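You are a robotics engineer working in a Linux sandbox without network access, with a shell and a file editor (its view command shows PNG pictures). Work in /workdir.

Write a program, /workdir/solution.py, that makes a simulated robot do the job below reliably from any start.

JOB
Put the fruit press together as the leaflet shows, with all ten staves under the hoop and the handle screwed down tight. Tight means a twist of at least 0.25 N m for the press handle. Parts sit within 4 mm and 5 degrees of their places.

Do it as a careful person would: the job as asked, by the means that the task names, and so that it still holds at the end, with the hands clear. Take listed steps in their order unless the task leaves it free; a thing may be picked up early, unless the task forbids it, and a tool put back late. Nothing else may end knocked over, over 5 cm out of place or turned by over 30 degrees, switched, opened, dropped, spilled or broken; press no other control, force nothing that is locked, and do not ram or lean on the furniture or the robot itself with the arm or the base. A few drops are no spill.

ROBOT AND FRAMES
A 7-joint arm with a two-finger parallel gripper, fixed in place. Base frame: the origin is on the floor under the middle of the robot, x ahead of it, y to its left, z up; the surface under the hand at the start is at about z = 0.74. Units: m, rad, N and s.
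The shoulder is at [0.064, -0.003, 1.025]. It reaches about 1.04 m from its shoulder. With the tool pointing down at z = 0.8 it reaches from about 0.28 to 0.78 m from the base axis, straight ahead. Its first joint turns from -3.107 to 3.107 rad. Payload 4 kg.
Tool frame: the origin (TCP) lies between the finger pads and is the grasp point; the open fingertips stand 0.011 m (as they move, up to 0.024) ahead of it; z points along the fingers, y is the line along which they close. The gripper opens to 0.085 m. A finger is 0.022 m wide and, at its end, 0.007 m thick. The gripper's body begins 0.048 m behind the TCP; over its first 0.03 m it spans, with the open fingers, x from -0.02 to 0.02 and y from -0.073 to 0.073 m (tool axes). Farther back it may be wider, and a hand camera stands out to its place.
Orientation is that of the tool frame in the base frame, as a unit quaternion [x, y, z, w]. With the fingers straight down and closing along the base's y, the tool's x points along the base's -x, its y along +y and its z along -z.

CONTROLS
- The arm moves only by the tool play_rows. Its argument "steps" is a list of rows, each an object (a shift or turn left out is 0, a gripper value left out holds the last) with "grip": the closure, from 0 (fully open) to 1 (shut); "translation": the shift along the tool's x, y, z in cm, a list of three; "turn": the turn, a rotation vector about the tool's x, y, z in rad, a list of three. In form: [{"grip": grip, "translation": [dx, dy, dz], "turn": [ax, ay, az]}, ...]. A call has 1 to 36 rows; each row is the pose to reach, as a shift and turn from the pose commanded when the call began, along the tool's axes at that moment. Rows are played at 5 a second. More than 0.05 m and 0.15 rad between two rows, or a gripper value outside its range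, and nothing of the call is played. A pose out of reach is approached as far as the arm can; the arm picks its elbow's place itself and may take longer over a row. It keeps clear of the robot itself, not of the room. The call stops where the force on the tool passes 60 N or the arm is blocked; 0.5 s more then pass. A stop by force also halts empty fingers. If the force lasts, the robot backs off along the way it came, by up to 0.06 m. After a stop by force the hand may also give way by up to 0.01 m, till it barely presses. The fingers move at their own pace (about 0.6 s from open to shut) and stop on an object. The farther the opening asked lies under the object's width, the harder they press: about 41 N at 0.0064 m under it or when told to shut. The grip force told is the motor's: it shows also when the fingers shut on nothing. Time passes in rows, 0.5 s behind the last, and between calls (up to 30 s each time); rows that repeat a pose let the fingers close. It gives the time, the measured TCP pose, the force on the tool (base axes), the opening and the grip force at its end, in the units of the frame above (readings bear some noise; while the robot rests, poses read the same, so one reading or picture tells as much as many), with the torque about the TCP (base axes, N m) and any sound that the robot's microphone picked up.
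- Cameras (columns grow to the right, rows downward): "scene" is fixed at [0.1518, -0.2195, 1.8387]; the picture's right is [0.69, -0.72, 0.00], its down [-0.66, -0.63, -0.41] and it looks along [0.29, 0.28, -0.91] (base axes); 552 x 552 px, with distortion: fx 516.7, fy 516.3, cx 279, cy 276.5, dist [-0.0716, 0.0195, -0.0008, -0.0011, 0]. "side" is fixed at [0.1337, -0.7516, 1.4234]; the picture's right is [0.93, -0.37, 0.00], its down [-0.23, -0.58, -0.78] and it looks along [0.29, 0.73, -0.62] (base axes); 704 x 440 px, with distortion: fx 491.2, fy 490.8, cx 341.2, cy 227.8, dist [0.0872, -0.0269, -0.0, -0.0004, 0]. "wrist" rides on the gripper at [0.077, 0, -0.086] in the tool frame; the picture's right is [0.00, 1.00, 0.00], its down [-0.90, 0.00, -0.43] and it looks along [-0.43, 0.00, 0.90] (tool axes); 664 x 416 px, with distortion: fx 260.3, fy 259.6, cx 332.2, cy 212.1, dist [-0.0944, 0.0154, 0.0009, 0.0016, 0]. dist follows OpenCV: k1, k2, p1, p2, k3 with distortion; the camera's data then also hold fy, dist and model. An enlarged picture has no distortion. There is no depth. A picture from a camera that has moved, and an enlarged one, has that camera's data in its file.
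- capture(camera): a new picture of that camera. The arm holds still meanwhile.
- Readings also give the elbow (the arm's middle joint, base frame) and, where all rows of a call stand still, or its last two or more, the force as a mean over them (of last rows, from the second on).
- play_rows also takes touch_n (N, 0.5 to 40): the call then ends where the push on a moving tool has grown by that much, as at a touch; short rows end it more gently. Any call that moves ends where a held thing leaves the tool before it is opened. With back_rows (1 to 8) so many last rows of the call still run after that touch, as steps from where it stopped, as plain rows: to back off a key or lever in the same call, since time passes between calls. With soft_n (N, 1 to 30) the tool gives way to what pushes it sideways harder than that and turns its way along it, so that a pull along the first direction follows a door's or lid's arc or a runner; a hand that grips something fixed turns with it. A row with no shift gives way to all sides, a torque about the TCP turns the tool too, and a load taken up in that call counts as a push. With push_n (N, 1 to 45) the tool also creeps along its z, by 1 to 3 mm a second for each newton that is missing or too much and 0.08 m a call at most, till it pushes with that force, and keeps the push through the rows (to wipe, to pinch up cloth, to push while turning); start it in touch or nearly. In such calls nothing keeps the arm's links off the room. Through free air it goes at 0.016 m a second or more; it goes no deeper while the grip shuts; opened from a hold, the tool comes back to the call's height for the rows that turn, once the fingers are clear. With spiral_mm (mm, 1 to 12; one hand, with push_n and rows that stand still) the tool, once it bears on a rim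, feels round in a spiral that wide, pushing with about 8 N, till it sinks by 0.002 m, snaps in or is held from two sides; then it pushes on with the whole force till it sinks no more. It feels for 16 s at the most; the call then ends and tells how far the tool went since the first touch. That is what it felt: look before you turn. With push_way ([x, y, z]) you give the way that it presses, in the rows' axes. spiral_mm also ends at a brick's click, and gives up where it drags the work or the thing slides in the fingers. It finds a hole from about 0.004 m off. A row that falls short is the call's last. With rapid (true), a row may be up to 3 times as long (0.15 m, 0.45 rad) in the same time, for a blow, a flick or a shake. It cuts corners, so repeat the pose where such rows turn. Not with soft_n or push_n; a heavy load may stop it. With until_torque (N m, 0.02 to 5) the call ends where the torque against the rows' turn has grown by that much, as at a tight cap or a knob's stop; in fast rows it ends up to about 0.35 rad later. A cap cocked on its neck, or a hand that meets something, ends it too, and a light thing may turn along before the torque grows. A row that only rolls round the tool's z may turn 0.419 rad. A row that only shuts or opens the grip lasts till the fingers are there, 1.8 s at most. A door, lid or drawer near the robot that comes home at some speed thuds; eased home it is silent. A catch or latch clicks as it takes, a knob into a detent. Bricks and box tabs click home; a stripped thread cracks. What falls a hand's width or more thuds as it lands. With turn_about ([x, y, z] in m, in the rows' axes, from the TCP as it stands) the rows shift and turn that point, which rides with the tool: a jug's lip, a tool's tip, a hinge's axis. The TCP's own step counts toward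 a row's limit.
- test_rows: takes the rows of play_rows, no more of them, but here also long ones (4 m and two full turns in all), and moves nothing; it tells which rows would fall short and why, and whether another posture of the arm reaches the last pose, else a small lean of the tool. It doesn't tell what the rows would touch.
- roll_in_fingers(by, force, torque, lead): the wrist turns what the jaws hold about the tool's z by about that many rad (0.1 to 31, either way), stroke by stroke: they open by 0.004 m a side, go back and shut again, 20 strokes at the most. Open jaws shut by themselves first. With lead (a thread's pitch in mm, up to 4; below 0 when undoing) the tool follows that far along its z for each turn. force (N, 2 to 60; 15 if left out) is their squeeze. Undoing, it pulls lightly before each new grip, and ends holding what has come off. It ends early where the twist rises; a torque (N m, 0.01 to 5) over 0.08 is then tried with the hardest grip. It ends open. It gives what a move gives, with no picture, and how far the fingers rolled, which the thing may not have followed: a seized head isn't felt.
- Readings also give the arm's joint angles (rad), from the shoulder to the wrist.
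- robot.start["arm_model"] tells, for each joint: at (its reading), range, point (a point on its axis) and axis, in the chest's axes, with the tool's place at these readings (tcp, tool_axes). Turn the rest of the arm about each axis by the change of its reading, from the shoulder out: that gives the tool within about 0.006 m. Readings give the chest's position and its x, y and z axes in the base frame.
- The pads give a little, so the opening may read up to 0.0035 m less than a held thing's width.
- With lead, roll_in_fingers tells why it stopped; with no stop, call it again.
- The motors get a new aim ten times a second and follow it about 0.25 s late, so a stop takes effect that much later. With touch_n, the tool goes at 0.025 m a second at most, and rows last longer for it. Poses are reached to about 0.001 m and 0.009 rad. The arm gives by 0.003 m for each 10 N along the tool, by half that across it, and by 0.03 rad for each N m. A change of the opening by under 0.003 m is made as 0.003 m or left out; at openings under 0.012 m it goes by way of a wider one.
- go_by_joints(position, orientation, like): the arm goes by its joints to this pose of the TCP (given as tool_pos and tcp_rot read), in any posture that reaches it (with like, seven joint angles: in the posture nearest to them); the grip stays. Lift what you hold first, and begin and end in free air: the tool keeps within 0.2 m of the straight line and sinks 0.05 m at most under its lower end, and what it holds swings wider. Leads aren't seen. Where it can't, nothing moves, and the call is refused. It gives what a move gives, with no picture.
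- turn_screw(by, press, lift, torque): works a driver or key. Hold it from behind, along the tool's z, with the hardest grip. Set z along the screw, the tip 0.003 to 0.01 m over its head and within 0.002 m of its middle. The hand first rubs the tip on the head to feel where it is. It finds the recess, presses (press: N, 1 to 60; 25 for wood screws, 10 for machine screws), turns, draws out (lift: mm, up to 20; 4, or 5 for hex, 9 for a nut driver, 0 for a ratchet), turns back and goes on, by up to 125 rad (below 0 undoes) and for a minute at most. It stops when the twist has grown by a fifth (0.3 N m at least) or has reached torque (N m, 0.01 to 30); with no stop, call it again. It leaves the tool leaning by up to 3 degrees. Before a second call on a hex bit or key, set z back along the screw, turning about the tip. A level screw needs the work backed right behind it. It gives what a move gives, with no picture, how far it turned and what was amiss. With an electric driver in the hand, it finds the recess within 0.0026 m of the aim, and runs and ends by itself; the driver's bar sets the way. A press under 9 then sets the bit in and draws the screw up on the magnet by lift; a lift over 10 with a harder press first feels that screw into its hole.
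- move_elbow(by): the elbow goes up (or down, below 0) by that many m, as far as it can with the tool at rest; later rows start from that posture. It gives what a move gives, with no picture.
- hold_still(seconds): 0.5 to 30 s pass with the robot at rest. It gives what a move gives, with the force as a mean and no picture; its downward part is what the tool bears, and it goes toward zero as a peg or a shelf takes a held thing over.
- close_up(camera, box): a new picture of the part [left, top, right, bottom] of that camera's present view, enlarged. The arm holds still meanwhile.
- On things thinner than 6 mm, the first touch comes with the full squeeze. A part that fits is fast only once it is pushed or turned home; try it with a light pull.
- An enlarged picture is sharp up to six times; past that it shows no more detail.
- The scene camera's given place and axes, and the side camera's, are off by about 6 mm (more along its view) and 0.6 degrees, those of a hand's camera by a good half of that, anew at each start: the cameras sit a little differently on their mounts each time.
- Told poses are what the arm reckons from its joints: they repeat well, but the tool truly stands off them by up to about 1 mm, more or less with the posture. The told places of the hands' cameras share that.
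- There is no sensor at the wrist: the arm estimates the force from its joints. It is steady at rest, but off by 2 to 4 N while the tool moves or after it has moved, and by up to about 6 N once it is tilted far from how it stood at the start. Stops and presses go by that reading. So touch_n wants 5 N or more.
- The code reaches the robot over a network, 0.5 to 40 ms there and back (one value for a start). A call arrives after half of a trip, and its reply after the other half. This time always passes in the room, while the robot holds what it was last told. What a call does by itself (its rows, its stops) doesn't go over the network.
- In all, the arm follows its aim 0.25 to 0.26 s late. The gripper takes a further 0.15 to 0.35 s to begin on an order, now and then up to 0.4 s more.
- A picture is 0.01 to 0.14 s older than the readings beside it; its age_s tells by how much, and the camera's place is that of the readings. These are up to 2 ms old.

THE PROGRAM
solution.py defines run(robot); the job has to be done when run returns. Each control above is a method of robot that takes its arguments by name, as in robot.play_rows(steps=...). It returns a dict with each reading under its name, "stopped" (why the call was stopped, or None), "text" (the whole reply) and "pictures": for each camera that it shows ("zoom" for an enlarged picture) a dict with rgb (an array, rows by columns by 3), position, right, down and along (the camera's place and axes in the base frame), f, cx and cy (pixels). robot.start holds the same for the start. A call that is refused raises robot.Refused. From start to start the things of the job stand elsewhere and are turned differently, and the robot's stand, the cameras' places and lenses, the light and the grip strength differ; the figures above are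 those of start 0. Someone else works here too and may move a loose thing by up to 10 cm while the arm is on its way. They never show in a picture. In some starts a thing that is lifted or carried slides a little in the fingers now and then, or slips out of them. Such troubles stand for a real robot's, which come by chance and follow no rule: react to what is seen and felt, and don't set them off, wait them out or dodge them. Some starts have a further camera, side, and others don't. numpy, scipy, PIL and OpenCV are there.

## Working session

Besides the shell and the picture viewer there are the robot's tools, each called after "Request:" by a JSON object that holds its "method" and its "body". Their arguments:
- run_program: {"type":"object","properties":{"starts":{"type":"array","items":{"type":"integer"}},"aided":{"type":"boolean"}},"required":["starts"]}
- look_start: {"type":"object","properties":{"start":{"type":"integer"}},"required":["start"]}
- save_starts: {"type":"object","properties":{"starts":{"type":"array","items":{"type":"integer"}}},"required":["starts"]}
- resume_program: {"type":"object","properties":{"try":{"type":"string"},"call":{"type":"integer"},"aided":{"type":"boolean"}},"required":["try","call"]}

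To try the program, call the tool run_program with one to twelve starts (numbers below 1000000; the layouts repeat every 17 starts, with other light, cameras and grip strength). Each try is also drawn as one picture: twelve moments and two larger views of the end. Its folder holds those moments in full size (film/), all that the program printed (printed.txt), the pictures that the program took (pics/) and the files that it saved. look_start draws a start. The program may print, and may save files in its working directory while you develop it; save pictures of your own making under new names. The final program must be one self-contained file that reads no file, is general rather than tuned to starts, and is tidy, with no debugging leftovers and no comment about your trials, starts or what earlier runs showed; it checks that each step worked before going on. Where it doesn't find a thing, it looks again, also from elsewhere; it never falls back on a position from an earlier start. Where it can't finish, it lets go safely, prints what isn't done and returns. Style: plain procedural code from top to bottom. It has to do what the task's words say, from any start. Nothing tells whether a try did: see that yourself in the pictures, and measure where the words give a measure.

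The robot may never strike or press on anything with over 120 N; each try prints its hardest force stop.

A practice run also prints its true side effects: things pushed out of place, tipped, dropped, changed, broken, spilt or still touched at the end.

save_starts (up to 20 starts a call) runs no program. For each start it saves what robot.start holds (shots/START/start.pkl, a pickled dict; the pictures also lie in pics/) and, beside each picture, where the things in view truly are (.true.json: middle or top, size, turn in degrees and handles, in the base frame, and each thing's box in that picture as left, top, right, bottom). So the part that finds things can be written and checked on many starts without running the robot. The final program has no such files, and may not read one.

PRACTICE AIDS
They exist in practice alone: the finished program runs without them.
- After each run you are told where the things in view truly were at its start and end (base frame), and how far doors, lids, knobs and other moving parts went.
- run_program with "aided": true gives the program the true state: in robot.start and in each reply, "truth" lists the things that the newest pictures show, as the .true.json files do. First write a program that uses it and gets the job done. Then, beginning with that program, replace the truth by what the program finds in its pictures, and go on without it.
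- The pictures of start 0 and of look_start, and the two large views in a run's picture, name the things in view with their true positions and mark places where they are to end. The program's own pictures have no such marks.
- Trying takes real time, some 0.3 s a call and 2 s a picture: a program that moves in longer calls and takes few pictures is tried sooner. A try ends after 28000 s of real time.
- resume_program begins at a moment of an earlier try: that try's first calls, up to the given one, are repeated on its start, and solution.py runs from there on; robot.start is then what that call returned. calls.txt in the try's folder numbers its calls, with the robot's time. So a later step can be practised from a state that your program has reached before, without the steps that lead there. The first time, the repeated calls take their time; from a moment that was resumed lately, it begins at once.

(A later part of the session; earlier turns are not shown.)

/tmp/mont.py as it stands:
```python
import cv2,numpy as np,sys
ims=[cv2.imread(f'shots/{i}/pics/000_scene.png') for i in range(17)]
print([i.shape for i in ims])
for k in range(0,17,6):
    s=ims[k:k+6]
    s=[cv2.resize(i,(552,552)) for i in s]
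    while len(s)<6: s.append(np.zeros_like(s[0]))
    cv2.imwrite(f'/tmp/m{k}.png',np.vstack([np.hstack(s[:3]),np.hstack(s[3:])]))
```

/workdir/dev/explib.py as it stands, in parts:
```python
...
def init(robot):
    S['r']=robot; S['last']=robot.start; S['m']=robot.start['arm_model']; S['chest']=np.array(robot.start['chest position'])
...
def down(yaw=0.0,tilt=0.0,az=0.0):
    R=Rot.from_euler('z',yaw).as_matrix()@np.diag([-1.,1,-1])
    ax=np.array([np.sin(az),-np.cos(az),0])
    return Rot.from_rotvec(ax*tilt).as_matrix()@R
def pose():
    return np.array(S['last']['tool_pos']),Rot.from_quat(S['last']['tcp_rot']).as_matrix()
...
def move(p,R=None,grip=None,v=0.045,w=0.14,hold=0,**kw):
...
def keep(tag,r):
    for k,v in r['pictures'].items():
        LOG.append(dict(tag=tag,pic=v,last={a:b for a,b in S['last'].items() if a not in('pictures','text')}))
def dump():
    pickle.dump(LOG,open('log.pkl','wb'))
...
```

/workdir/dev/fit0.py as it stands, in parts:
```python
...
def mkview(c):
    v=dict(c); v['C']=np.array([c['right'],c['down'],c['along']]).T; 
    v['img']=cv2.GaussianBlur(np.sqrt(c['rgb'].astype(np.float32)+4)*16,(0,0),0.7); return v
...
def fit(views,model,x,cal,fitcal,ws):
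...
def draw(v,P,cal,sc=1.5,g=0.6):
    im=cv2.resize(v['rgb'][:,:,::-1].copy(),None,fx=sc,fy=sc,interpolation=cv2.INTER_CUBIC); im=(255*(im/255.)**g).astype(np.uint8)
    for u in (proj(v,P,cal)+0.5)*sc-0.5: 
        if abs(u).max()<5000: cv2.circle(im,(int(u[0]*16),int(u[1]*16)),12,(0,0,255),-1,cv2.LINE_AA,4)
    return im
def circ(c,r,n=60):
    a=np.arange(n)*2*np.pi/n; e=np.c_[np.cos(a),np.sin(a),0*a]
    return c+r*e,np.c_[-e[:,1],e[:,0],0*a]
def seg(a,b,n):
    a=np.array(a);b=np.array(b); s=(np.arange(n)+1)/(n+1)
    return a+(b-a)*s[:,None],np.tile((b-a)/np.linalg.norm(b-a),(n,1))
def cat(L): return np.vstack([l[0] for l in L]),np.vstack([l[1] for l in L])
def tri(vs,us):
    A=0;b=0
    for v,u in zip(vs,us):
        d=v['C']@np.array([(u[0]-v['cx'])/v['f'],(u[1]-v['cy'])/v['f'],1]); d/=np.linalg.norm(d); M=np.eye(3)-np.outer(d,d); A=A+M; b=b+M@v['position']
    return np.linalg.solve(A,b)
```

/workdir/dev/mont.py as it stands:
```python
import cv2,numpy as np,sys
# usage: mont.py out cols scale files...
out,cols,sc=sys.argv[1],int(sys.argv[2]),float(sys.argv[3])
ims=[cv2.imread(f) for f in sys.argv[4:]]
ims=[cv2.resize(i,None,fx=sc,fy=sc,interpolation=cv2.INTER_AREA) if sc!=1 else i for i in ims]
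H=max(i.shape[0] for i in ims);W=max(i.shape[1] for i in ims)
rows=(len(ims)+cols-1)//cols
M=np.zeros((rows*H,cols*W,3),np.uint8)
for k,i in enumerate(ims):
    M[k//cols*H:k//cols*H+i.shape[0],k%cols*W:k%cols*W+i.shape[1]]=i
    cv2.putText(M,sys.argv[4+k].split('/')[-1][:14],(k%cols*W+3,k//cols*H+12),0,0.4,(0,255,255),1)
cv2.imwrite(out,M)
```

View /tmp/a.png

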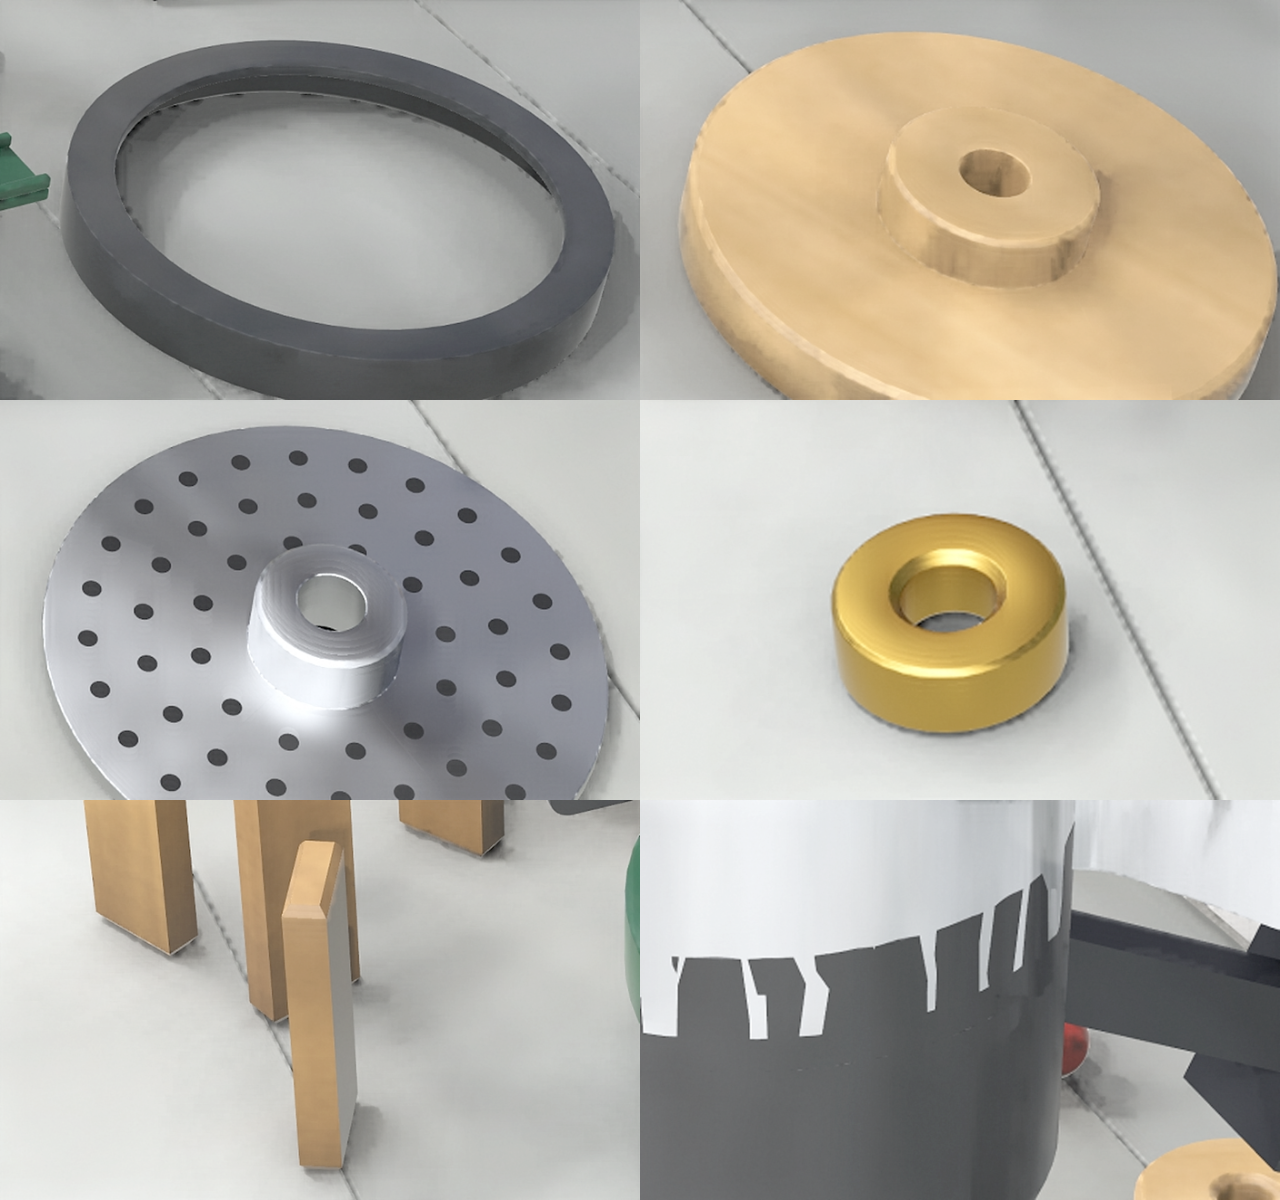

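View /tmp/b.png

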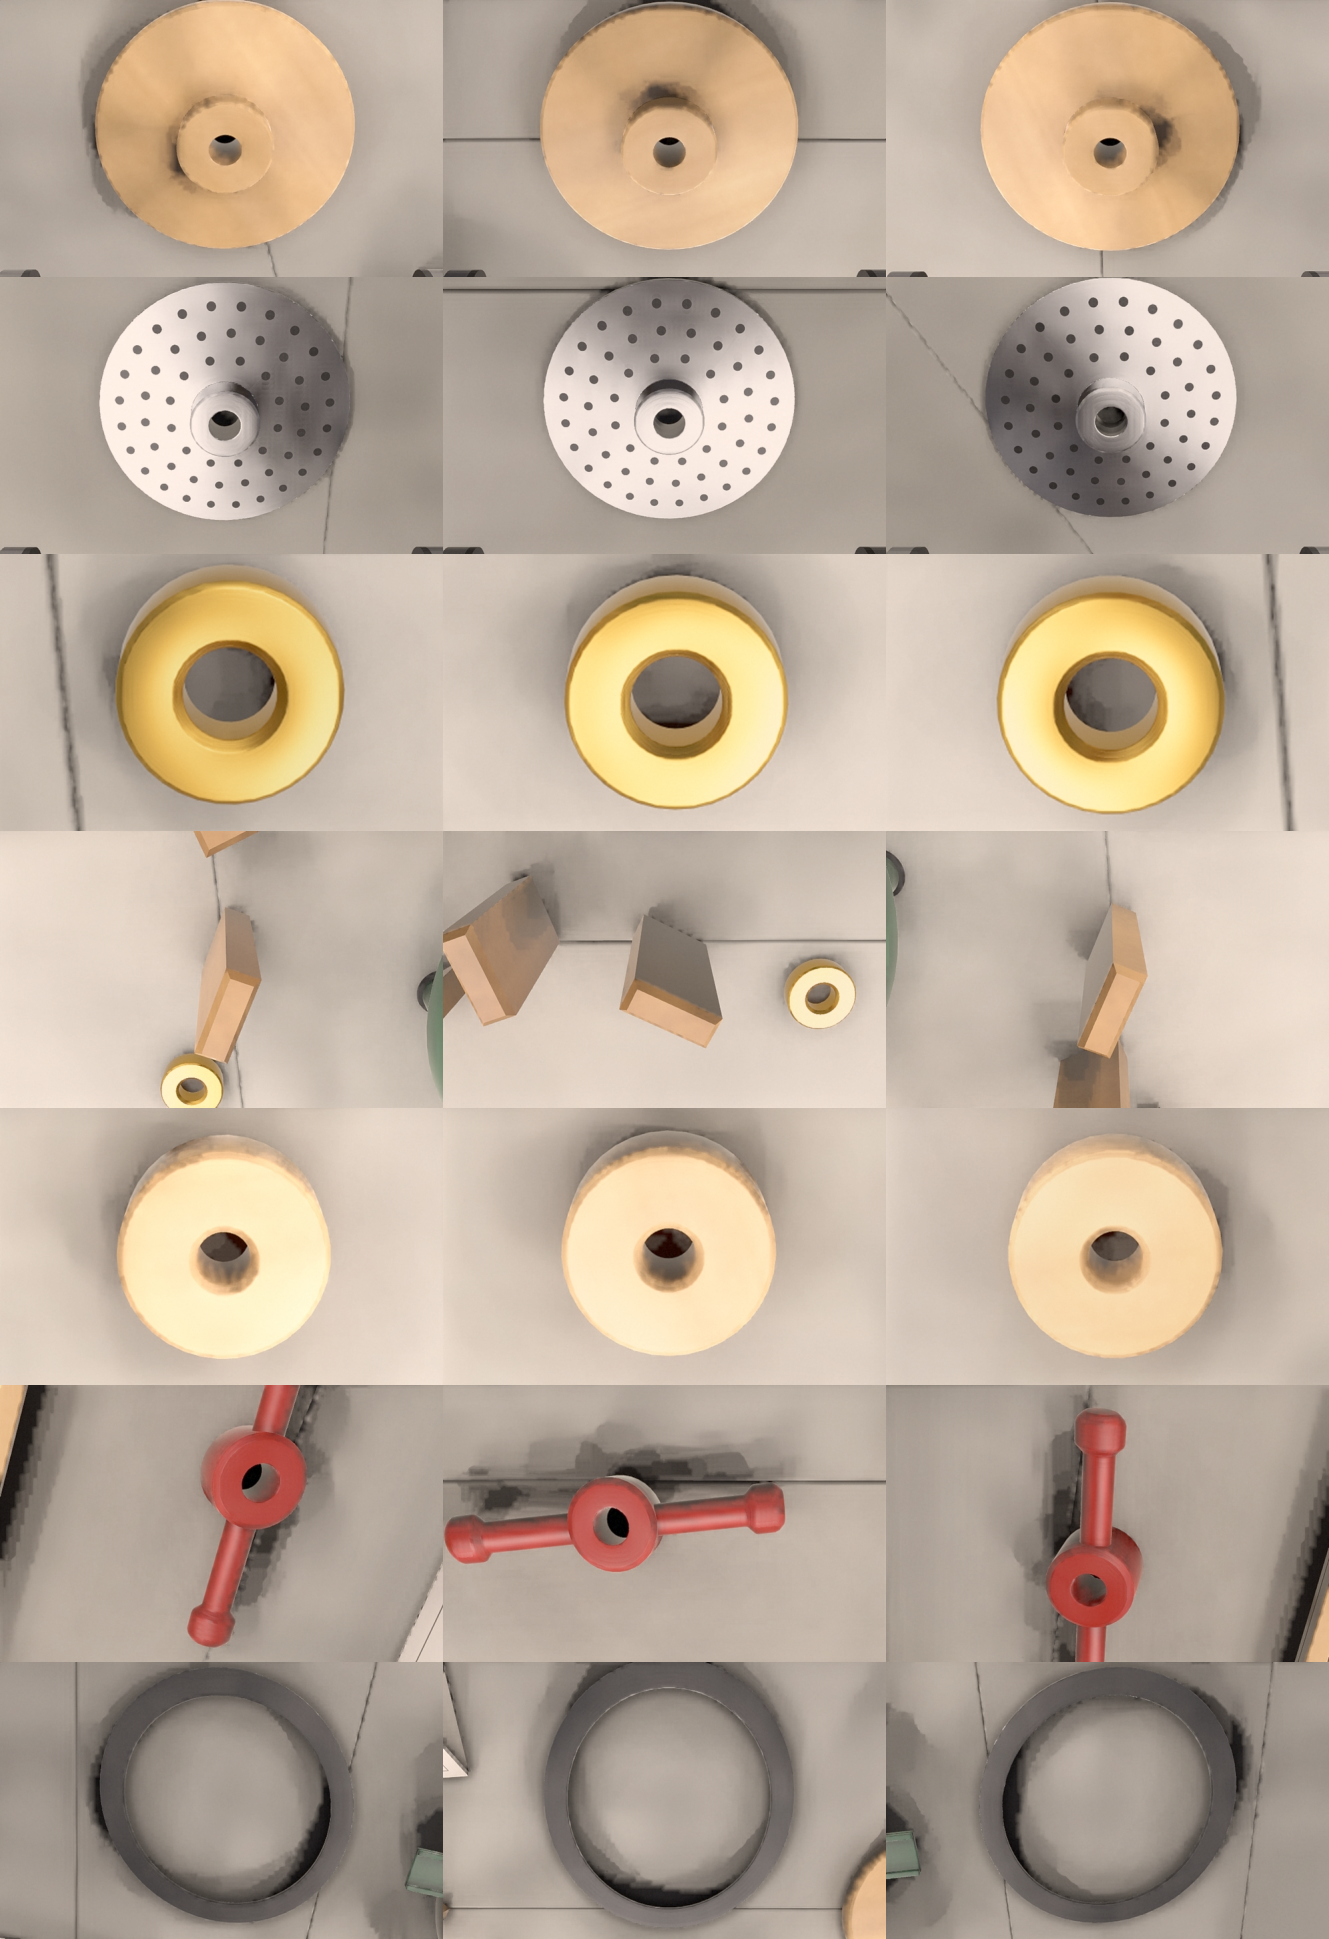

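```bash
cd /workdir; cat > dev/m3.py <<'E'
import sys; sys.path.insert(0,'dev')
from fit0 import *
L=pickle.load(open('dev/log5.pkl','rb')); xb,cal=pickle.load(open('dev/cal5.pkl','rb'))
P=[mkview(l['pic']) for l in L if l['tag']=='part']
def fc(name,V,c,z,r,ws=(12,8,4,3,2),half=0,fixc=False):
    def m(y,v):
        Q,T=circ(np.array([*(c if fixc else y[:2]),y[2]]),y[3],120)
        return Q,T
    y,_=fit(V,m,[*c,z,r],cal,False,ws); print(name,(y*1000).round(2)); return y
y=fc('disc hole',P[0:3],[0.691,-0.235],0.768,0.0065)
fc('disc hub',P[0:3],y[:2],0.767,0.02,(5,3,2)); fc('disc rim',P[0:3],y[:2],0.756,0.056,(5,3,2))
y=fc('plate hole',P[3:6],[0.462,-0.344],0.758,0.0065)
fc('plate hub',P[3:6],y[:2],0.757,0.015,(5,3,2)); fc('plate rim',P[3:6],y[:2],0.743,0.056,(5,3,2))
y=fc('collar hole',P[6:9],[0.318,-0.085],0.752,0.008,(20,12,8,4,3))
fc('collar hole2',P[6:9],y[:2],0.751,0.0065,(8,4,3)); fc('collar rim',P[6:9],y[:2],0.751,0.016,(5,3,2))
y=fc('block rim',P[12:15],[0.27,0.364],0.763,0.026)
fc('block hole',P[12:15],y[:2],0.764,0.0085,(8,4,3));fc('block hole',P[12:15],y[:2],0.762,0.0065,(8,4,3))
c=tri(P[15:18],[(260*1.5,96*1.5),(169*1.5,140*1.5),(203*1.5,203*1.5)]); print(c)
y=fc('handle hole',P[15:18],c[:2],c[2],0.006)
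fc('handle hub',P[15:18],y[:2],y[2]-0.001,0.015,(8,4,3))
print('knob',tri(P[15:17],[(211*1.5,243*1.5),(25*1.5,155*1.5)]),tri(P[16:18],[(323*1.5,124*1.5),(215*1.5,46*1.5)]))
y=fc('hoop in',P[18:21],[0.756,-0.049],0.759,0.063)
fc('hoop out',P[18:21],y[:2],0.759,0.079)
def st(y,v):
    x0,y0,z,a,hx,hy=y; e=np.array([np.cos(a),np.sin(a),0]); t=np.array([-e[1],e[0],0]); c=np.array([x0,y0,z])
    k=[c+e*hx*i+t*hy*j for i,j in((1,1),(1,-1),(-1,-1),(-1,1))]
    return cat([seg(k[i],k[i-1],12) for i in range(4)])
y,_=fit(P[9:12],st,[0.343,-0.013,0.835,np.radians(-26),0.004,0.014],cal,False,(5,3,2,2)); print(y*1000,np.degrees(y[3]))
y2,_=fit(P[9:12],st,[*y[:2],0.831,y[3],0.006,0.016],cal,False,(4,3,2,2)); print(y2*1000,np.degrees(y2[3]))
cv2.imwrite('/tmp/a.png',np.hstack([draw(v,np.vstack([st(y,v)[0],st(y2,v)[0]]),cal,2.5)[250:950,600:1100] for v in P[9:12]]))
E
python3 dev/m3.py | paste - - | cut -c1-150
```

```text
n 330 med 0.17980426248815695	disc hole [ 689.67 -234.73  768.73    6.72]
n 235 med 0.40356687910229566	disc hub [ 689.67 -234.7   767.58   20.12]
n 293 med 0.3033183799554883	disc rim [ 689.64 -234.82  755.12   56.42]
n 298 med 0.28996332640449857	plate hole [ 461.08 -344.29  758.46    6.78]
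n 297 med 0.20247208100216219	plate hub [ 461.18 -344.27  757.58   15.11]
n 303 med 0.2587852526912927	plate rim [ 461.16 -344.28  744.74   56.16]
n 268 med 0.4870541700886216	collar hole [316.93 -84.92 753.53   8.02]
n 260 med 0.4182481959532979	collar hole2 [316.99 -84.86 752.06   6.62]
n 157 med 0.41584808702334947	collar rim [316.9  -84.91 751.77  15.84]
n 258 med 0.3256634741526272	block rim [270.13 364.77 763.84  26.02]
n 257 med 0.3816764519319981	block hole [270.08 364.74 765.26   8.6 ]
n 261 med 0.3329148984783655	block hole [270.19 364.79 763.61   6.71]
[0.674  0.3724 0.7605]	n 263 med 0.407156193429796
handle hole [671.99 370.6  767.63   6.43]	n 312 med 0.4906983237347349
handle hub [671.97 370.6  765.56  16.01]	knob [0.6617 0.3639 0.8799] [0.6787 0.3147 0.7538]
n 310 med 0.3409327707905446	hoop in [755.63 -49.03 757.47  64.83]
n 294 med 0.230436963511284	hoop out [755.52 -48.93 760.9   78.82]
n 112 med 0.16059383876291505	[ 342.4556  -13.4355  835.8772 -460.1331    4.0675   14.1308] -26.363687158556132
n 119 med 0.1350482338191979	[ 342.449   -13.4247  832.8316 -460.6578    6.033    16.1336] -26.39374640296193
```

View /tmp/a.png

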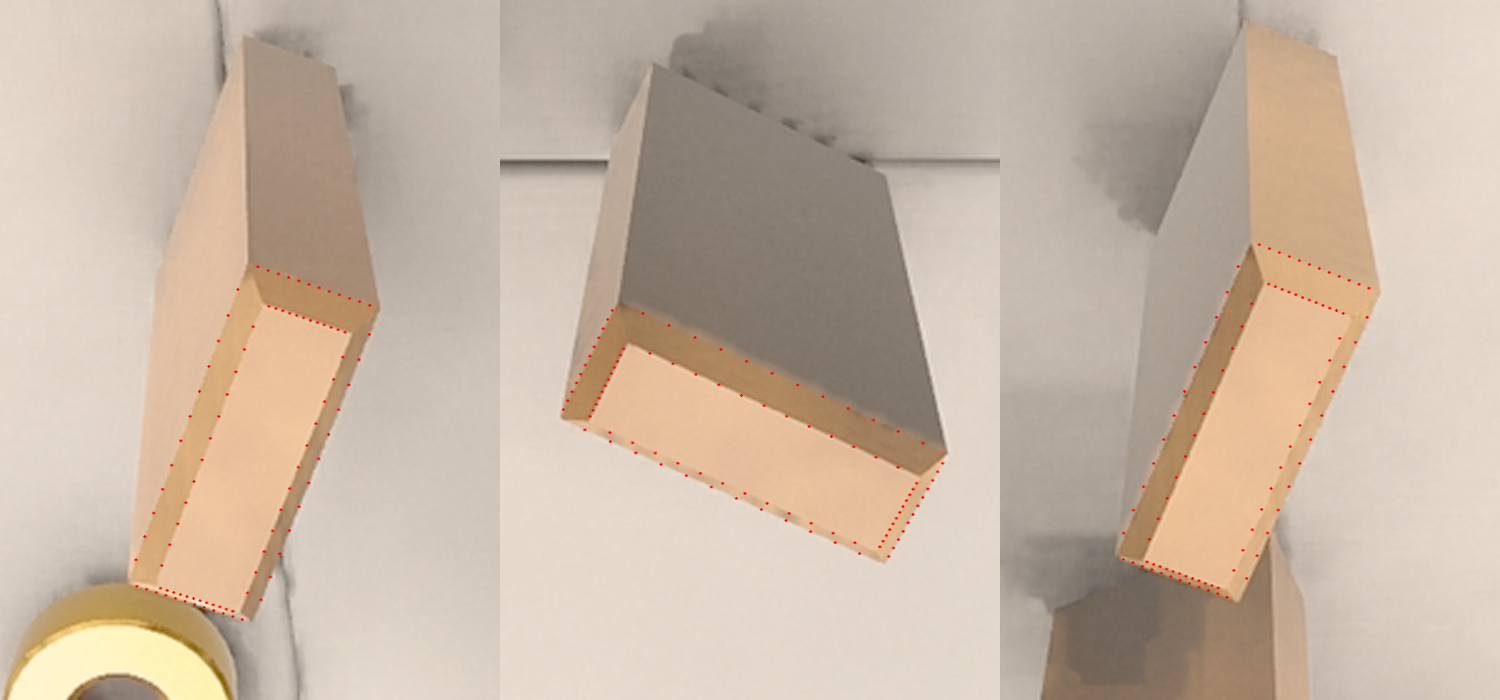

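```bash
cd /workdir
cat > dev/e3.py <<'E'
def run(robot):
  try:
    init(robot)
    p,R=pose()
    move([0.42,0,1.06],down(np.pi/2 if robot.start['joint angles'][6]<0 else -np.pi/2))
    move([0.42,0,1.06],down(np.pi),w=0.4)
    move([0.42,0.2,1.06],down(np.pi+0.4))
    move([0.42,-0.2,1.06],down(np.pi-0.4),v=0.08,w=0.25,rapid=True)
    move([0.42,0.2,1.06],down(np.pi+1.9),v=0.08,w=0.25,rapid=True)
    move([0.42,0,1.06],down(np.pi),v=0.1,w=0.3,rapid=True)
    for p in ([0.45,0,1.0],[0.5,0.0,1.15],[0.45,0.25,1.15]):
        move(p,down(np.pi,1.3,0))
        keep('up',robot.close_up(camera='wrist',box=[0,0,664,416]))
  finally:
    dump()
E
cat dev/explib.py dev/e3.py > solution.py
```

```text
(no output)
```

Request:
{"method": "run_program", "body": {"starts": [8,9]}}

```text
start 8: the program ran to its end; ended at 22 s after 12 calls; force stops 0; side effects: none; picture: runs/006_start8/film.png
truly, at the start (base frame, m): oak stave middle [0.519, 0.218, 0.787], turned -90.0 degrees; oak stave middle [0.67, 0.376, 0.787], turned -20.0 degrees; oak stave middle [0.636, 0.187, 0.787], turned 23.0 degrees; oak stave middle [0.516, 0.505, 0.787], turned 16.0 degrees; oak stave middle [0.476, 0.134, 0.787], turned 35.0 degrees; oak stave middle [0.587, 0.136, 0.787], turned -8.0 degrees; oak stave middle [0.279, 0.096, 0.787], turned 78.0 degrees; oak stave middle [0.376, 0.231, 0.787], turned -148.0 degrees; oak stave middle [0.726, 0.323, 0.787], turned -88.0 degrees; oak stave middle [0.635, 0.415, 0.787], turned 10.0 degrees; drain plate middle [0.493, -0.289, 0.749], turned -84.0 degrees; pressing disc middle [0.75, -0.214, 0.754], turned -90.0 degrees; pressure block middle [0.4, 0.514, 0.752], turned -49.0 degrees; pressure block middle [0.725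, 0.575, 0.752], turned 18.0 degrees; basket hoop middle [0.776, -0.021, 0.749], turned 153.0 degrees; thrust collar middle [0.726, -0.344, 0.746], turned -118.0 degrees
truly, at the end (base frame, m): oak stave middle [0.519, 0.218, 0.787], turned -90.0 degrees; oak stave middle [0.67, 0.376, 0.787], turned -20.0 degrees; oak stave middle [0.636, 0.187, 0.787], turned 23.0 degrees; oak stave middle [0.516, 0.505, 0.787], turned 16.0 degrees; oak stave middle [0.476, 0.134, 0.787], turned 35.0 degrees; oak stave middle [0.587, 0.136, 0.787], turned -8.0 degrees; oak stave middle [0.279, 0.096, 0.787], turned 78.0 degrees; oak stave middle [0.376, 0.231, 0.787], turned -148.0 degrees; oak stave middle [0.726, 0.323, 0.787], turned -88.0 degrees; oak stave middle [0.635, 0.415, 0.787], turned 10.0 degrees; drain plate middle [0.493, -0.289, 0.749], turned -84.0 degrees; pressing disc middle [0.75, -0.214, 0.754], turned -90.0 degrees; pressure block middle [0.4, 0.514, 0.752], turned -49.0 degrees; pressure block middle [0.725, 0.575, 0.752], turned 18.0 degrees; basket hoop middle [0.776, -0.021, 0.749], turned 153.0 degrees; thrust collar middle [0.726, -0.344, 0.746], turned -118.0 degrees
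move [0.42 0.   1.06] err [-0.2 -0.6  0.1] [ 0.  0. -0.] F [1.9, -0.5, 0.3] w 0.0851 0.0 None dt 3.0 real 4.5 [2.026, -0.393, 1.66, 1.703, 0.396, 1.415, 1.147]
move [0.42 0.   1.06] err [ 0.4  1.  -0.2] [-2.  2.  0.] F [0.2, -0.1, 0.3] w 0.0851 0.0 None dt 2.0 real 3.3 [2.227, -0.197, 2.103, 1.698, 0.176, 1.347, -0.154]
move [0.42 0.2  1.06] err [ 0.2 -1.5  0.7] [ 5. -3.  1.] F [0.0, 0.0, 1.3] w 0.0851 0.1 None dt 2.3 real 2.9 [2.831, -0.384, 2.044, 1.555, 0.344, 1.408, -0.412]
move [ 0.42 -0.2   1.06] err [-1.6 -2.1  0.8] [ 0.  0. -5.] F [-0.8, 0.1, 0.4] w 0.0851 0.1 None dt 1.7 real 2.9 [1.97, -0.312, 2.316, 1.545, 0.232, 1.388, -0.077]
move [0.42 0.2  1.06] err [-0.7  3.6 -0.8] [-4.  1.  9.] F [0.4, -2.6, 0.2] w 0.0851 0.0 None dt 2.5 real 3.9 [2.772, -0.513, 1.799, 1.546, 0.503, 1.484, 0.92]
move [0.42 0.   1.06] err [-0.7 -2.8 -0.5] [ -0.  -2. -12.] F [0.5, 1.0, 1.6] w 0.0851 0.0 None dt 2.0 real 3.2 [2.278, -0.171, 2.201, 1.703, 0.141, 1.337, -0.113]
move [0.45 0.   1.  ] err [-10.9   1.7  21.3] [  2. 453.   4.] F [2.7, -1.3, 0.4] w 0.0851 0.1 None dt 5.1 real 7.7 [1.663, -0.7, 0.916, 2.531, 1.548, 0.984, -1.63]
move [0.5  0.   1.15] err [-0.2 -0.2 -0.6] [ 4.  6. -2.] F [3.6, 0.2, -0.7] w 0.0851 0.0 None dt 1.4 real 2.1 [1.655, -0.721, 0.857, 2.52, 2.002, 1.101, -1.854]
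move [0.45 0.25 1.15] err [ 0.1  0.1 -1. ] [-5. -4. -4.] F [4.4, 0.5, -1.2] w 0.0851 0.1 None dt 1.9 real 2.9 [1.984, 0.094, 0.838, 2.25, 1.6, 1.037, -2.274]

start 9: the program ran to its end; ended at 23 s after 12 calls; force stops 0; side effects: none; picture: runs/006_start9/film.png
truly, at the start (base frame, m): oak stave middle [0.587, 0.2, 0.787], turned -4.0 degrees; oak stave middle [0.699, 0.477, 0.787], turned 119.0 degrees; oak stave middle [0.683, 0.245, 0.787], turned 85.0 degrees; oak stave middle [0.525, 0.598, 0.787], turned 114.0 degrees; oak stave middle [0.673, 0.529, 0.787], turned 6.0 degrees; oak stave middle [0.42, 0.566, 0.787], turned 68.0 degrees; oak stave middle [0.705, 0.286, 0.787], turned 23.0 degrees; oak stave middle [0.416, 0.666, 0.787], turned -4.0 degrees; oak stave middle [0.687, 0.184, 0.787], turned -31.0 degrees; oak stave middle [0.632, 0.259, 0.787], turned -124.0 degrees; drain plate middle [0.346, -0.128, 0.749], turned -3.0 degrees; pressing disc middle [0.635, -0.169, 0.754], turned -87.0 degrees; pressure block middle [0.371, 0.273, 0.752], turned 73.0 degrees; pressure block middle [0.35, 0.518, 0.752], turned 14.0 degrees; basket hoop middle [0.766, 0.057, 0.749], turned 174.0 degrees; thrust collar middle [0.499, -0.137, 0.746], turned -77.0 degrees
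truly, at the end (base frame, m): oak stave middle [0.587, 0.2, 0.787], turned -4.0 degrees; oak stave middle [0.699, 0.477, 0.787], turned 119.0 degrees; oak stave middle [0.683, 0.245, 0.787], turned 85.0 degrees; oak stave middle [0.525, 0.598, 0.787], turned 114.0 degrees; oak stave middle [0.673, 0.529, 0.787], turned 6.0 degrees; oak stave middle [0.42, 0.566, 0.787], turned 68.0 degrees; oak stave middle [0.705, 0.286, 0.787], turned 23.0 degrees; oak stave middle [0.416, 0.666, 0.787], turned -4.0 degrees; oak stave middle [0.687, 0.184, 0.787], turned -31.0 degrees; oak stave middle [0.632, 0.259, 0.787], turned -124.0 degrees; drain plate middle [0.346, -0.128, 0.749], turned -3.0 degrees; pressing disc middle [0.635, -0.169, 0.754], turned -87.0 degrees; pressure block middle [0.371, 0.273, 0.752], turned 73.0 degrees; pressure block middle [0.35, 0.518, 0.752], turned 14.0 degrees; basket hoop middle [0.766, 0.057, 0.749], turned 174.0 degrees; thrust collar middle [0.499, -0.137, 0.746], turned -77.0 degrees
move [0.42 0.   1.06] err [-0.2 -0.1  0.6] [-4. -1.  0.] F [0.0, -1.8, 0.4] w 0.0851 0.0 None dt 3.0 real 4.1 [0.457, 0.127, 0.527, 1.689, -0.063, 1.34, -1.489]
move [0.42 0.   1.06] err [ 0.4  0.1 -0.5] [ 2. -0.  0.] F [1.1, -0.2, -0.1] w 0.0851 0.0 None dt 1.9 real 3.2 [-0.422, 0.159, -0.49, 1.662, 0.075, 1.339, -0.08]
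move [0.42 0.2  1.06] err [ 0.3 -0.6  0.5] [ 0.  0. -3.] F [-1.4, -0.6, 0.9] w 0.0851 0.1 None dt 2.3 real 3.0 [0.024, 0.316, -0.66, 1.506, 0.194, 1.388, -0.3]
move [ 0.42 -0.2   1.06] err [ 1.3  1.7 -0.4] [-2.  2.  1.] F [-0.8, -0.2, 1.1] w 0.0851 0.0 None dt 2.4 real 3.9 [-0.716, 0.267, -0.281, 1.515, 0.077, 1.372, 0.031]
move [0.42 0.2  1.06] err [-0.4 -2.3  1.4] [ 7. -0.  2.] F [-0.1, 0.6, 0.0] w 0.0851 0.0 None dt 3.3 real 4.4 [-0.134, 0.363, -0.897, 1.508, 0.281, 1.401, 1.126]
move [0.42 0.   1.06] err [-0.4  0.3  0.4] [-2.  4.  0.] F [0.1, 1.4, -0.5] w 0.0851 0.1 None dt 2.1 real 3.8 [-0.37, 0.154, -0.433, 1.662, 0.068, 1.344, -0.073]
move [0.45 0.   1.  ] err [-10.9   0.7  20.9] [ -3. 435.   0.] F [0.2, 0.0, -0.4] w 0.0851 0.0 None dt 3.7 real 5.8 [0.047, -0.206, 0.04, 2.529, -0.232, -0.045, 0.236]
move [0.5  0.   1.15] err [0.9 0.4 0.2] [-3.  3.  0.] F [-1.0, -0.1, -1.5] w 0.0851 0.1 None dt 1.4 real 1.9 [0.202, -0.248, 0.161, 2.503, -0.138, -0.419, 0.155]
move [0.45 0.25 1.15] err [-0.6  0.5  0. ] [ 1. -3. -2.] F [-0.3, -2.6, 0.9] w 0.0851 0.2 None dt 2.5 real 4.1 [0.279, 0.204, -1.066, 2.204, -1.489, -1.34, 0.878]
```

```bash
cd /workdir; ls runs; for d in $(ls -d runs/* | tail -2); do stat -c %y $d/printed.txt; done; python3 dev/mont.py /tmp/a.png 2 1 $d/pics/0*zoom.png
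```

```text
002_start0
003_start0
004_start0
005_start0
006_start8
006_start9
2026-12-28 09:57:08.167376392 +0000
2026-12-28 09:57:08.929616236 +0000
```

View /tmp/a.png

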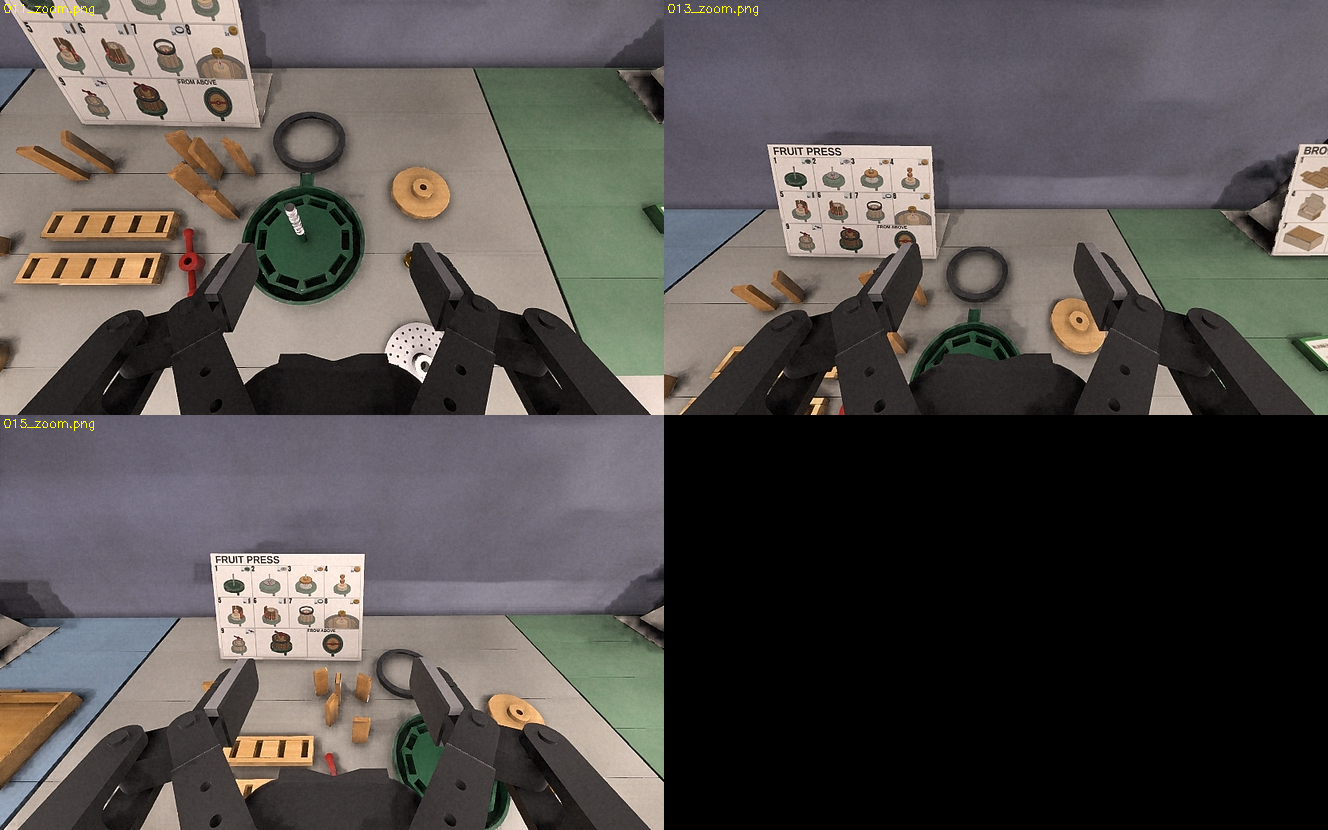

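```bash
cd /workdir
mkdir -p dev/src; cat > dev/src/10_head.py <<'E'
"""Puts the fruit press together, guided by the camera on the hand.

Order, as on the leaflet: drain plate, pressing disc, two blocks, ten staves,
hoop, collar, handle. Lengths are in metres and angles in radians.
"""
from types import SimpleNamespace

import cv2
import numpy as np
from scipy.spatial.transform import Rotation

UP = np.array([0.0, 0.0, 1.0])

# The arm and the hand.
SHOULDER = np.array([0.06, 0.0, 1.025])
UPPER_ARM, FOREARM, WRIST_TO_TCP = 0.4208, 0.3144, 0.3096
REACH_MIN, REACH_MAX = 0.255, 0.726
FULL_OPENING = 0.085
PALM = 0.048

state = SimpleNamespace()


class Trouble(Exception):
    """A step did not go as it should."""


# ---------------------------------------------------------------- geometry

def wrap(angle, period=2 * np.pi):
    return (angle + period / 2) % period - period / 2


def turn(vector):
    return Rotation.from_rotvec(vector).as_matrix()


def turn_vector(matrix):
    return Rotation.from_matrix(matrix).as_rotvec()


def heading(angle):
    return np.array([np.cos(angle), np.sin(angle), 0.0])


def bearing(vector):
    return np.arctan2(vector[1], vector[0])


def norm(vectors):
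    return np.linalg.norm(vectors, axis=-1)


def swing(start, end):
    """The rotation vector that takes one unit vector to another by the shortest way."""
    axis = np.cross(start, end)
    return axis * np.arctan2(norm(axis), start @ end) / max(norm(axis), 1e-12)


def hand_axes(yaw, pitch=0.0):
    """Fingers down, camera towards yaw; a positive pitch points the fingers that way too."""
    axes = np.column_stack([heading(yaw), -heading(yaw + np.pi / 2), -UP])
    return axes @ turn([0.0, pitch, 0.0])


def yaw_and_lean(axes):
    lean = swing(-UP, axes[:, 2])
    return bearing(turn(-lean) @ axes[:, 0]), lean


E
cat > dev/src/20_motion.py <<'E'
# ------------------------------------------------------------------ motion

def wrist_offset(position, axes):
    return position - WRIST_TO_TCP * axes[:, 2] - SHOULDER


def posture(position, axes):
    """The joint angles, near enough, that give this pose with the elbow up."""
    wrist = wrist_offset(position, axes)
    span = np.clip(norm(wrist), 0.12, UPPER_ARM + FOREARM - 1e-4)
    elbow = np.arccos((span ** 2 - UPPER_ARM ** 2 - FOREARM ** 2) / (2 * UPPER_ARM * FOREARM))
    shoulder = (np.arctan2(norm(wrist[:2]), wrist[2])
                - np.arctan2(FOREARM * np.sin(elbow), UPPER_ARM + FOREARM * np.cos(elbow)))
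    local = (turn(UP * bearing(wrist)) @ turn([0.0, shoulder + elbow, 0.0])).T @ axes
    return np.array([bearing(wrist), shoulder, 0.0, elbow, -bearing(local[:, 2]),
                     np.arccos(np.clip(local[2, 2], -1, 1)), -np.arctan2(-local[2, 1], local[2, 0])
                     ]) + [0, 0, 0, 0, 0, 0, 0]


def reachable(position, axes):
    joints = posture(position, axes)
    return (REACH_MIN <= norm(wrist_offset(position, axes)) <= REACH_MAX
            and abs(joints[4]) < 1.3 and 0.25 < joints[5] < 1.98 and abs(joints[6]) < 2.8)


def lean_into_reach(position, axes, ahead=0.0):
    """Leans a pose, about a point ahead of the TCP, just as far as the arm needs."""
    pivot = position + ahead * axes[:, 2]
    for _ in range(200):
        wrist = wrist_offset(position, axes)
        if REACH_MIN <= norm(wrist) <= REACH_MAX:
            break
        way = np.cross(axes[:, 2], wrist)
        axes = turn(way / norm(way) * (0.004 if norm(wrist) > REACH_MAX else -0.004)) @ axes
        position = pivot - ahead * axes[:, 2]
    return position, axes


def note(reply):
    state.reply = reply
    state.position = np.array(reply["tool_pos"])
    state.axes = Rotation.from_quat(reply["tcp_rot"]).as_matrix()
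    state.opening = reply["width"]
    return reply


def leg(start, goal, step):
    """Poses along a straight line, turning the way round that the last joint allows."""
    ends = []
    for position, axes in (start, goal):
        yaw, lean = yaw_and_lean(axes)
        middle = bearing(wrist_offset(position, axes))
        roll = wrap(yaw - middle)
        joint = posture(position, axes)[6]
        ends.append(np.r_[position, middle + joint + wrap(roll - joint), lean])
    change = ends[1] - ends[0]
    if abs(wrap(change[3])) < 0.3 and abs(posture(*goal)[6]) > 2.8:
        change[3] = wrap(change[3])
    count = int(max(norm(change[:3]) / step, np.hypot(change[3], norm(change[4:])) / 0.135)) + 1
    poses = [ends[0] + change * (k + 1) / count for k in range(count)]
    return [(pose[:3], turn(pose[4:]) @ hand_axes(pose[3])) for pose in poses]


def play(poses, opening=None, **options):
    """Plays poses as rows; False if the arm stopped before the last."""
    for first in range(0, len(poses), 20):
        rows = [{"translation": (100 * state.axes.T @ (position - state.position)).tolist(),
                 "turn": turn_vector(state.axes.T @ axes).tolist()}
                for position, axes in poses[first:first + 20]]
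        if opening is not None:
            rows[0]["grip"] = float(np.clip(1 - opening / FULL_OPENING, 0, 1))
        reply = note(state.robot.play_rows(steps=rows, **options))
        position, axes = poses[first + len(rows) - 1]
        if (reply["stopped"] or norm(position - state.position) > 0.012
                or norm(turn_vector(axes @ state.axes.T)) > 0.06):
            return False
    return True


def move(*stations, opening=None, ahead=0.0, **options):
    """Moves through stations (position, axes, length of a row); False if stopped on the way."""
    poses, last = [], (state.position, state.axes)
    for position, axes, step in stations:
        goal = lean_into_reach(position, axes, ahead)
        poses += [lean_into_reach(*pose, ahead) for pose in leg(last, goal, step)]
        last = goal
    return play(poses, opening, **options)


def set_opening(opening):
    note(state.robot.play_rows(steps=[{"grip": float(np.clip(1 - opening / FULL_OPENING, 0, 1))}]))


def raise_elbow():
    """Brings the arm back to its plain posture if the elbow has wandered off to a side."""
    if abs(state.reply["joint angles"][2]) < 1.2:
        return
    try:
        note(state.robot.go_by_joints(position=state.position.tolist(),
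                                      orientation=Rotation.from_matrix(state.axes).as_quat().tolist(),
                                      like=posture(state.position, state.axes).tolist()))
    except state.robot.Refused:
        pass


E
cat > dev/hook.py <<'E'


# ---- development hook
import pickle as _pk, time as _tm
_run = run
_LOG = []
class _Spy:
    def __init__(s, r):
        s.r = r; s.start = r.start; s.Refused = r.Refused
    def __getattr__(s, n):
        f = getattr(s.r, n)
        def g(**k):
            r = f(**k)
            e = {a: b for a, b in r.items() if a != 'pictures'}
            e['pictures'] = {a: {x: y for x, y in b.items() if x != 'rgb'} for a, b in r.get('pictures', {}).items()}
            _LOG.append((n, k, e))
            if r.get('stopped'): print('  [call %d stopped: %s]' % (len(_LOG), r['stopped']))
            return r
        return g
def dbg(*a):
    print('%3d %5.1f' % (len(_LOG), state.reply['t']), *a, flush=True)
def run(robot):
    np.set_printoptions(precision=4, suppress=True, linewidth=200)
    t = _tm.time(); c = _tm.process_time()
    try:
        _run(_Spy(robot))
    finally:
        _pk.dump(({a: b for a, b in robot.start.items() if a != 'pictures'}, _LOG), open('log.pkl', 'wb'))
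        print('real %.0f cpu %.0f' % (_tm.time() - t, _tm.process_time() - c))
E
cat > dev/build.py <<'E'
import sys,glob,re
# build.py [final | extra files...]
s=''.join(open(f).read() for f in sorted(glob.glob('/workdir/dev/src/*.py')))
if sys.argv[1:]==['final']:
    s=''.join(l for l in s.splitlines(True) if not l.lstrip().startswith('dbg('))
    s=s.rstrip()+'\n'
else:
    s+=''.join(open(f).read() for f in sys.argv[1:])+open('/workdir/dev/hook.py').read()
open('/workdir/solution.py','w').write(s); compile(s,'solution.py','exec'); print(len(s.splitlines()),'lines')
E
cat > dev/lib.py <<'E'
import glob,pickle,json,os,time
for _f in sorted(glob.glob('/workdir/dev/src/*.py')): exec(compile(open(_f).read(),_f,'exec'))
np.set_printoptions(precision=4,suppress=True,linewidth=200)
def dbg(*a): print(*a)
TRUTH=pickle.load(open('/workdir/dev/truth.pkl','rb'))
E
python3 - <<'E'
import sys; sys.path.insert(0,'/workdir/dev')
from lib import *
L=pickle.load(open('/workdir/dev/log5.pkl','rb'))
for l in L[::9]:
    p=np.array(l['last']['tool_pos']);R=Rotation.from_quat(l['last']['tcp_rot']).as_matrix()
    print(posture(p,R),l['last']['joint angles'],norm(wrist_offset(p,R)).round(4), yaw_and_lean(R)[0])
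E
```

```text
[-0.1689  0.4002  0.      1.5378 -0.0059  1.2061 -2.4694] [-0.168, 0.4, 0.005, 1.539, -0.007, 1.206, -2.466] 0.5335 -2.640481223776759
[-0.1676  0.4009  0.      1.5371 -0.0035  1.2083  0.1648] [-0.176, 0.4, -0.009, 1.538, 0.0, 1.206, 0.164] 0.5337 -0.003999994666679467
[-0.1664  0.3968  0.      1.5437 -0.0021  1.2007  2.6254] [-0.197, 0.398, -0.042, 1.543, 0.017, 1.201, 2.611] 0.5321 2.4582360178440825
[-0.3437  0.5264  0.      1.3738  0.5166  1.4144 -0.3964] [-0.351, 0.525, -0.005, 1.374, 0.52, 1.414, -0.396] 0.5725 -0.6126939749268998
[-0.3426  0.5303  0.      1.3678  0.5179  1.4225  1.1763] [-0.351, 0.529, -0.009, 1.368, 0.522, 1.422, 1.178] 0.5738 0.958817874035748
[-0.3559  1.0444  0.      0.6955  0.0026  1.4029  0.3575] [-0.361, 1.044, -0.012, 0.696, 0.012, 1.401, 0.354] 0.6921 0.0019999993333337327
[-0.0481  0.1036  0.      2.1714 -0.0026  0.8667  0.0458] [0.033, 0.101, 0.094, 2.173, -0.016, 0.867, 0.068] 0.3555 -0.0039999946666794675
[-0.0737  0.8928  0.      0.7395  0.004   1.509   0.0755] [-0.082, 0.895, -0.016, 0.737, 0.016, 1.511, 0.073] 0.6866 0.001999999333333733
```

```bash
cd /workdir; python3 - <<'E'
s=open('dev/src/20_motion.py').read()
s=s.replace('''-np.arctan2(-local[2, 1], local[2, 0])
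                     ]) + [0, 0, 0, 0, 0, 0, 0]''','''np.arctan2(local[2, 1], local[2, 0])])''')
a=s.index('def leg('); b=s.index('def play(')
s=s[:a]+'''def leg(start, goal, step):
    """Poses along a straight line, turning the way round that the last joint allows.

    Start and goal are (position, axes, angle of the last joint).
    """
    ends = []
    for position, axes, joint in (start, goal):
        yaw, lean = yaw_and_lean(axes)
        about = bearing(wrist_offset(position, axes)) + joint
        ends.append(np.r_[position, about + wrap(yaw - about), lean])
    change = ends[1] - ends[0]
    count = int(max(norm(change[:3]) / step, np.hypot(change[3], norm(change[4:])) / 0.135)) + 1
    poses = [ends[0] + change * (k + 1) / count for k in range(count)]
    return [(pose[:3], turn(pose[4:]) @ hand_axes(pose[3])) for pose in poses]


'''+s[b:]
s=s.replace('''    poses, last = [], (state.position, state.axes)
    for position, axes, step in stations:
        goal = lean_into_reach(position, axes, ahead)
''','''    poses, last = [], (state.position, state.axes, state.reply["joint angles"][6])
    for position, axes, step in stations:
        position, axes = lean_into_reach(position, axes, ahead)
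        goal = (position, axes, posture(position, axes)[6])
''')
open('dev/src/20_motion.py','w').write(s)
E
cat > dev/e4.py <<'E'
def run(robot):
    state.robot=robot; note(robot.start)
    def at(az,r,z,pitch,roll=0):
        return (np.r_[SHOULDER[:2],z]+heading(az)*r, hand_axes(az+roll,pitch),0.045)
    side=1 if state.position[1]>0 else -1
    first=True
    st=[at(a*side,0.39,1.15,0) for a in (0.9,0.3,-0.3,-0.9)]+[at(a*side,0.47,1.15,0.5) for a in (-0.75,-0.25,0.25,0.75)]
    greens=[]
    for s in st:
        ok=move(s)
        if first: raise_elbow(); first=False
        dbg(ok,state.reply['joint angles'])
        for box in ([0,0,380,238],[284,0,664,238],[66,0,598,333]):
            c=robot.close_up(camera='wrist',box=box)['pictures']['zoom']
E
python3 dev/build.py dev/e4.py
```

```text
217 lines
```

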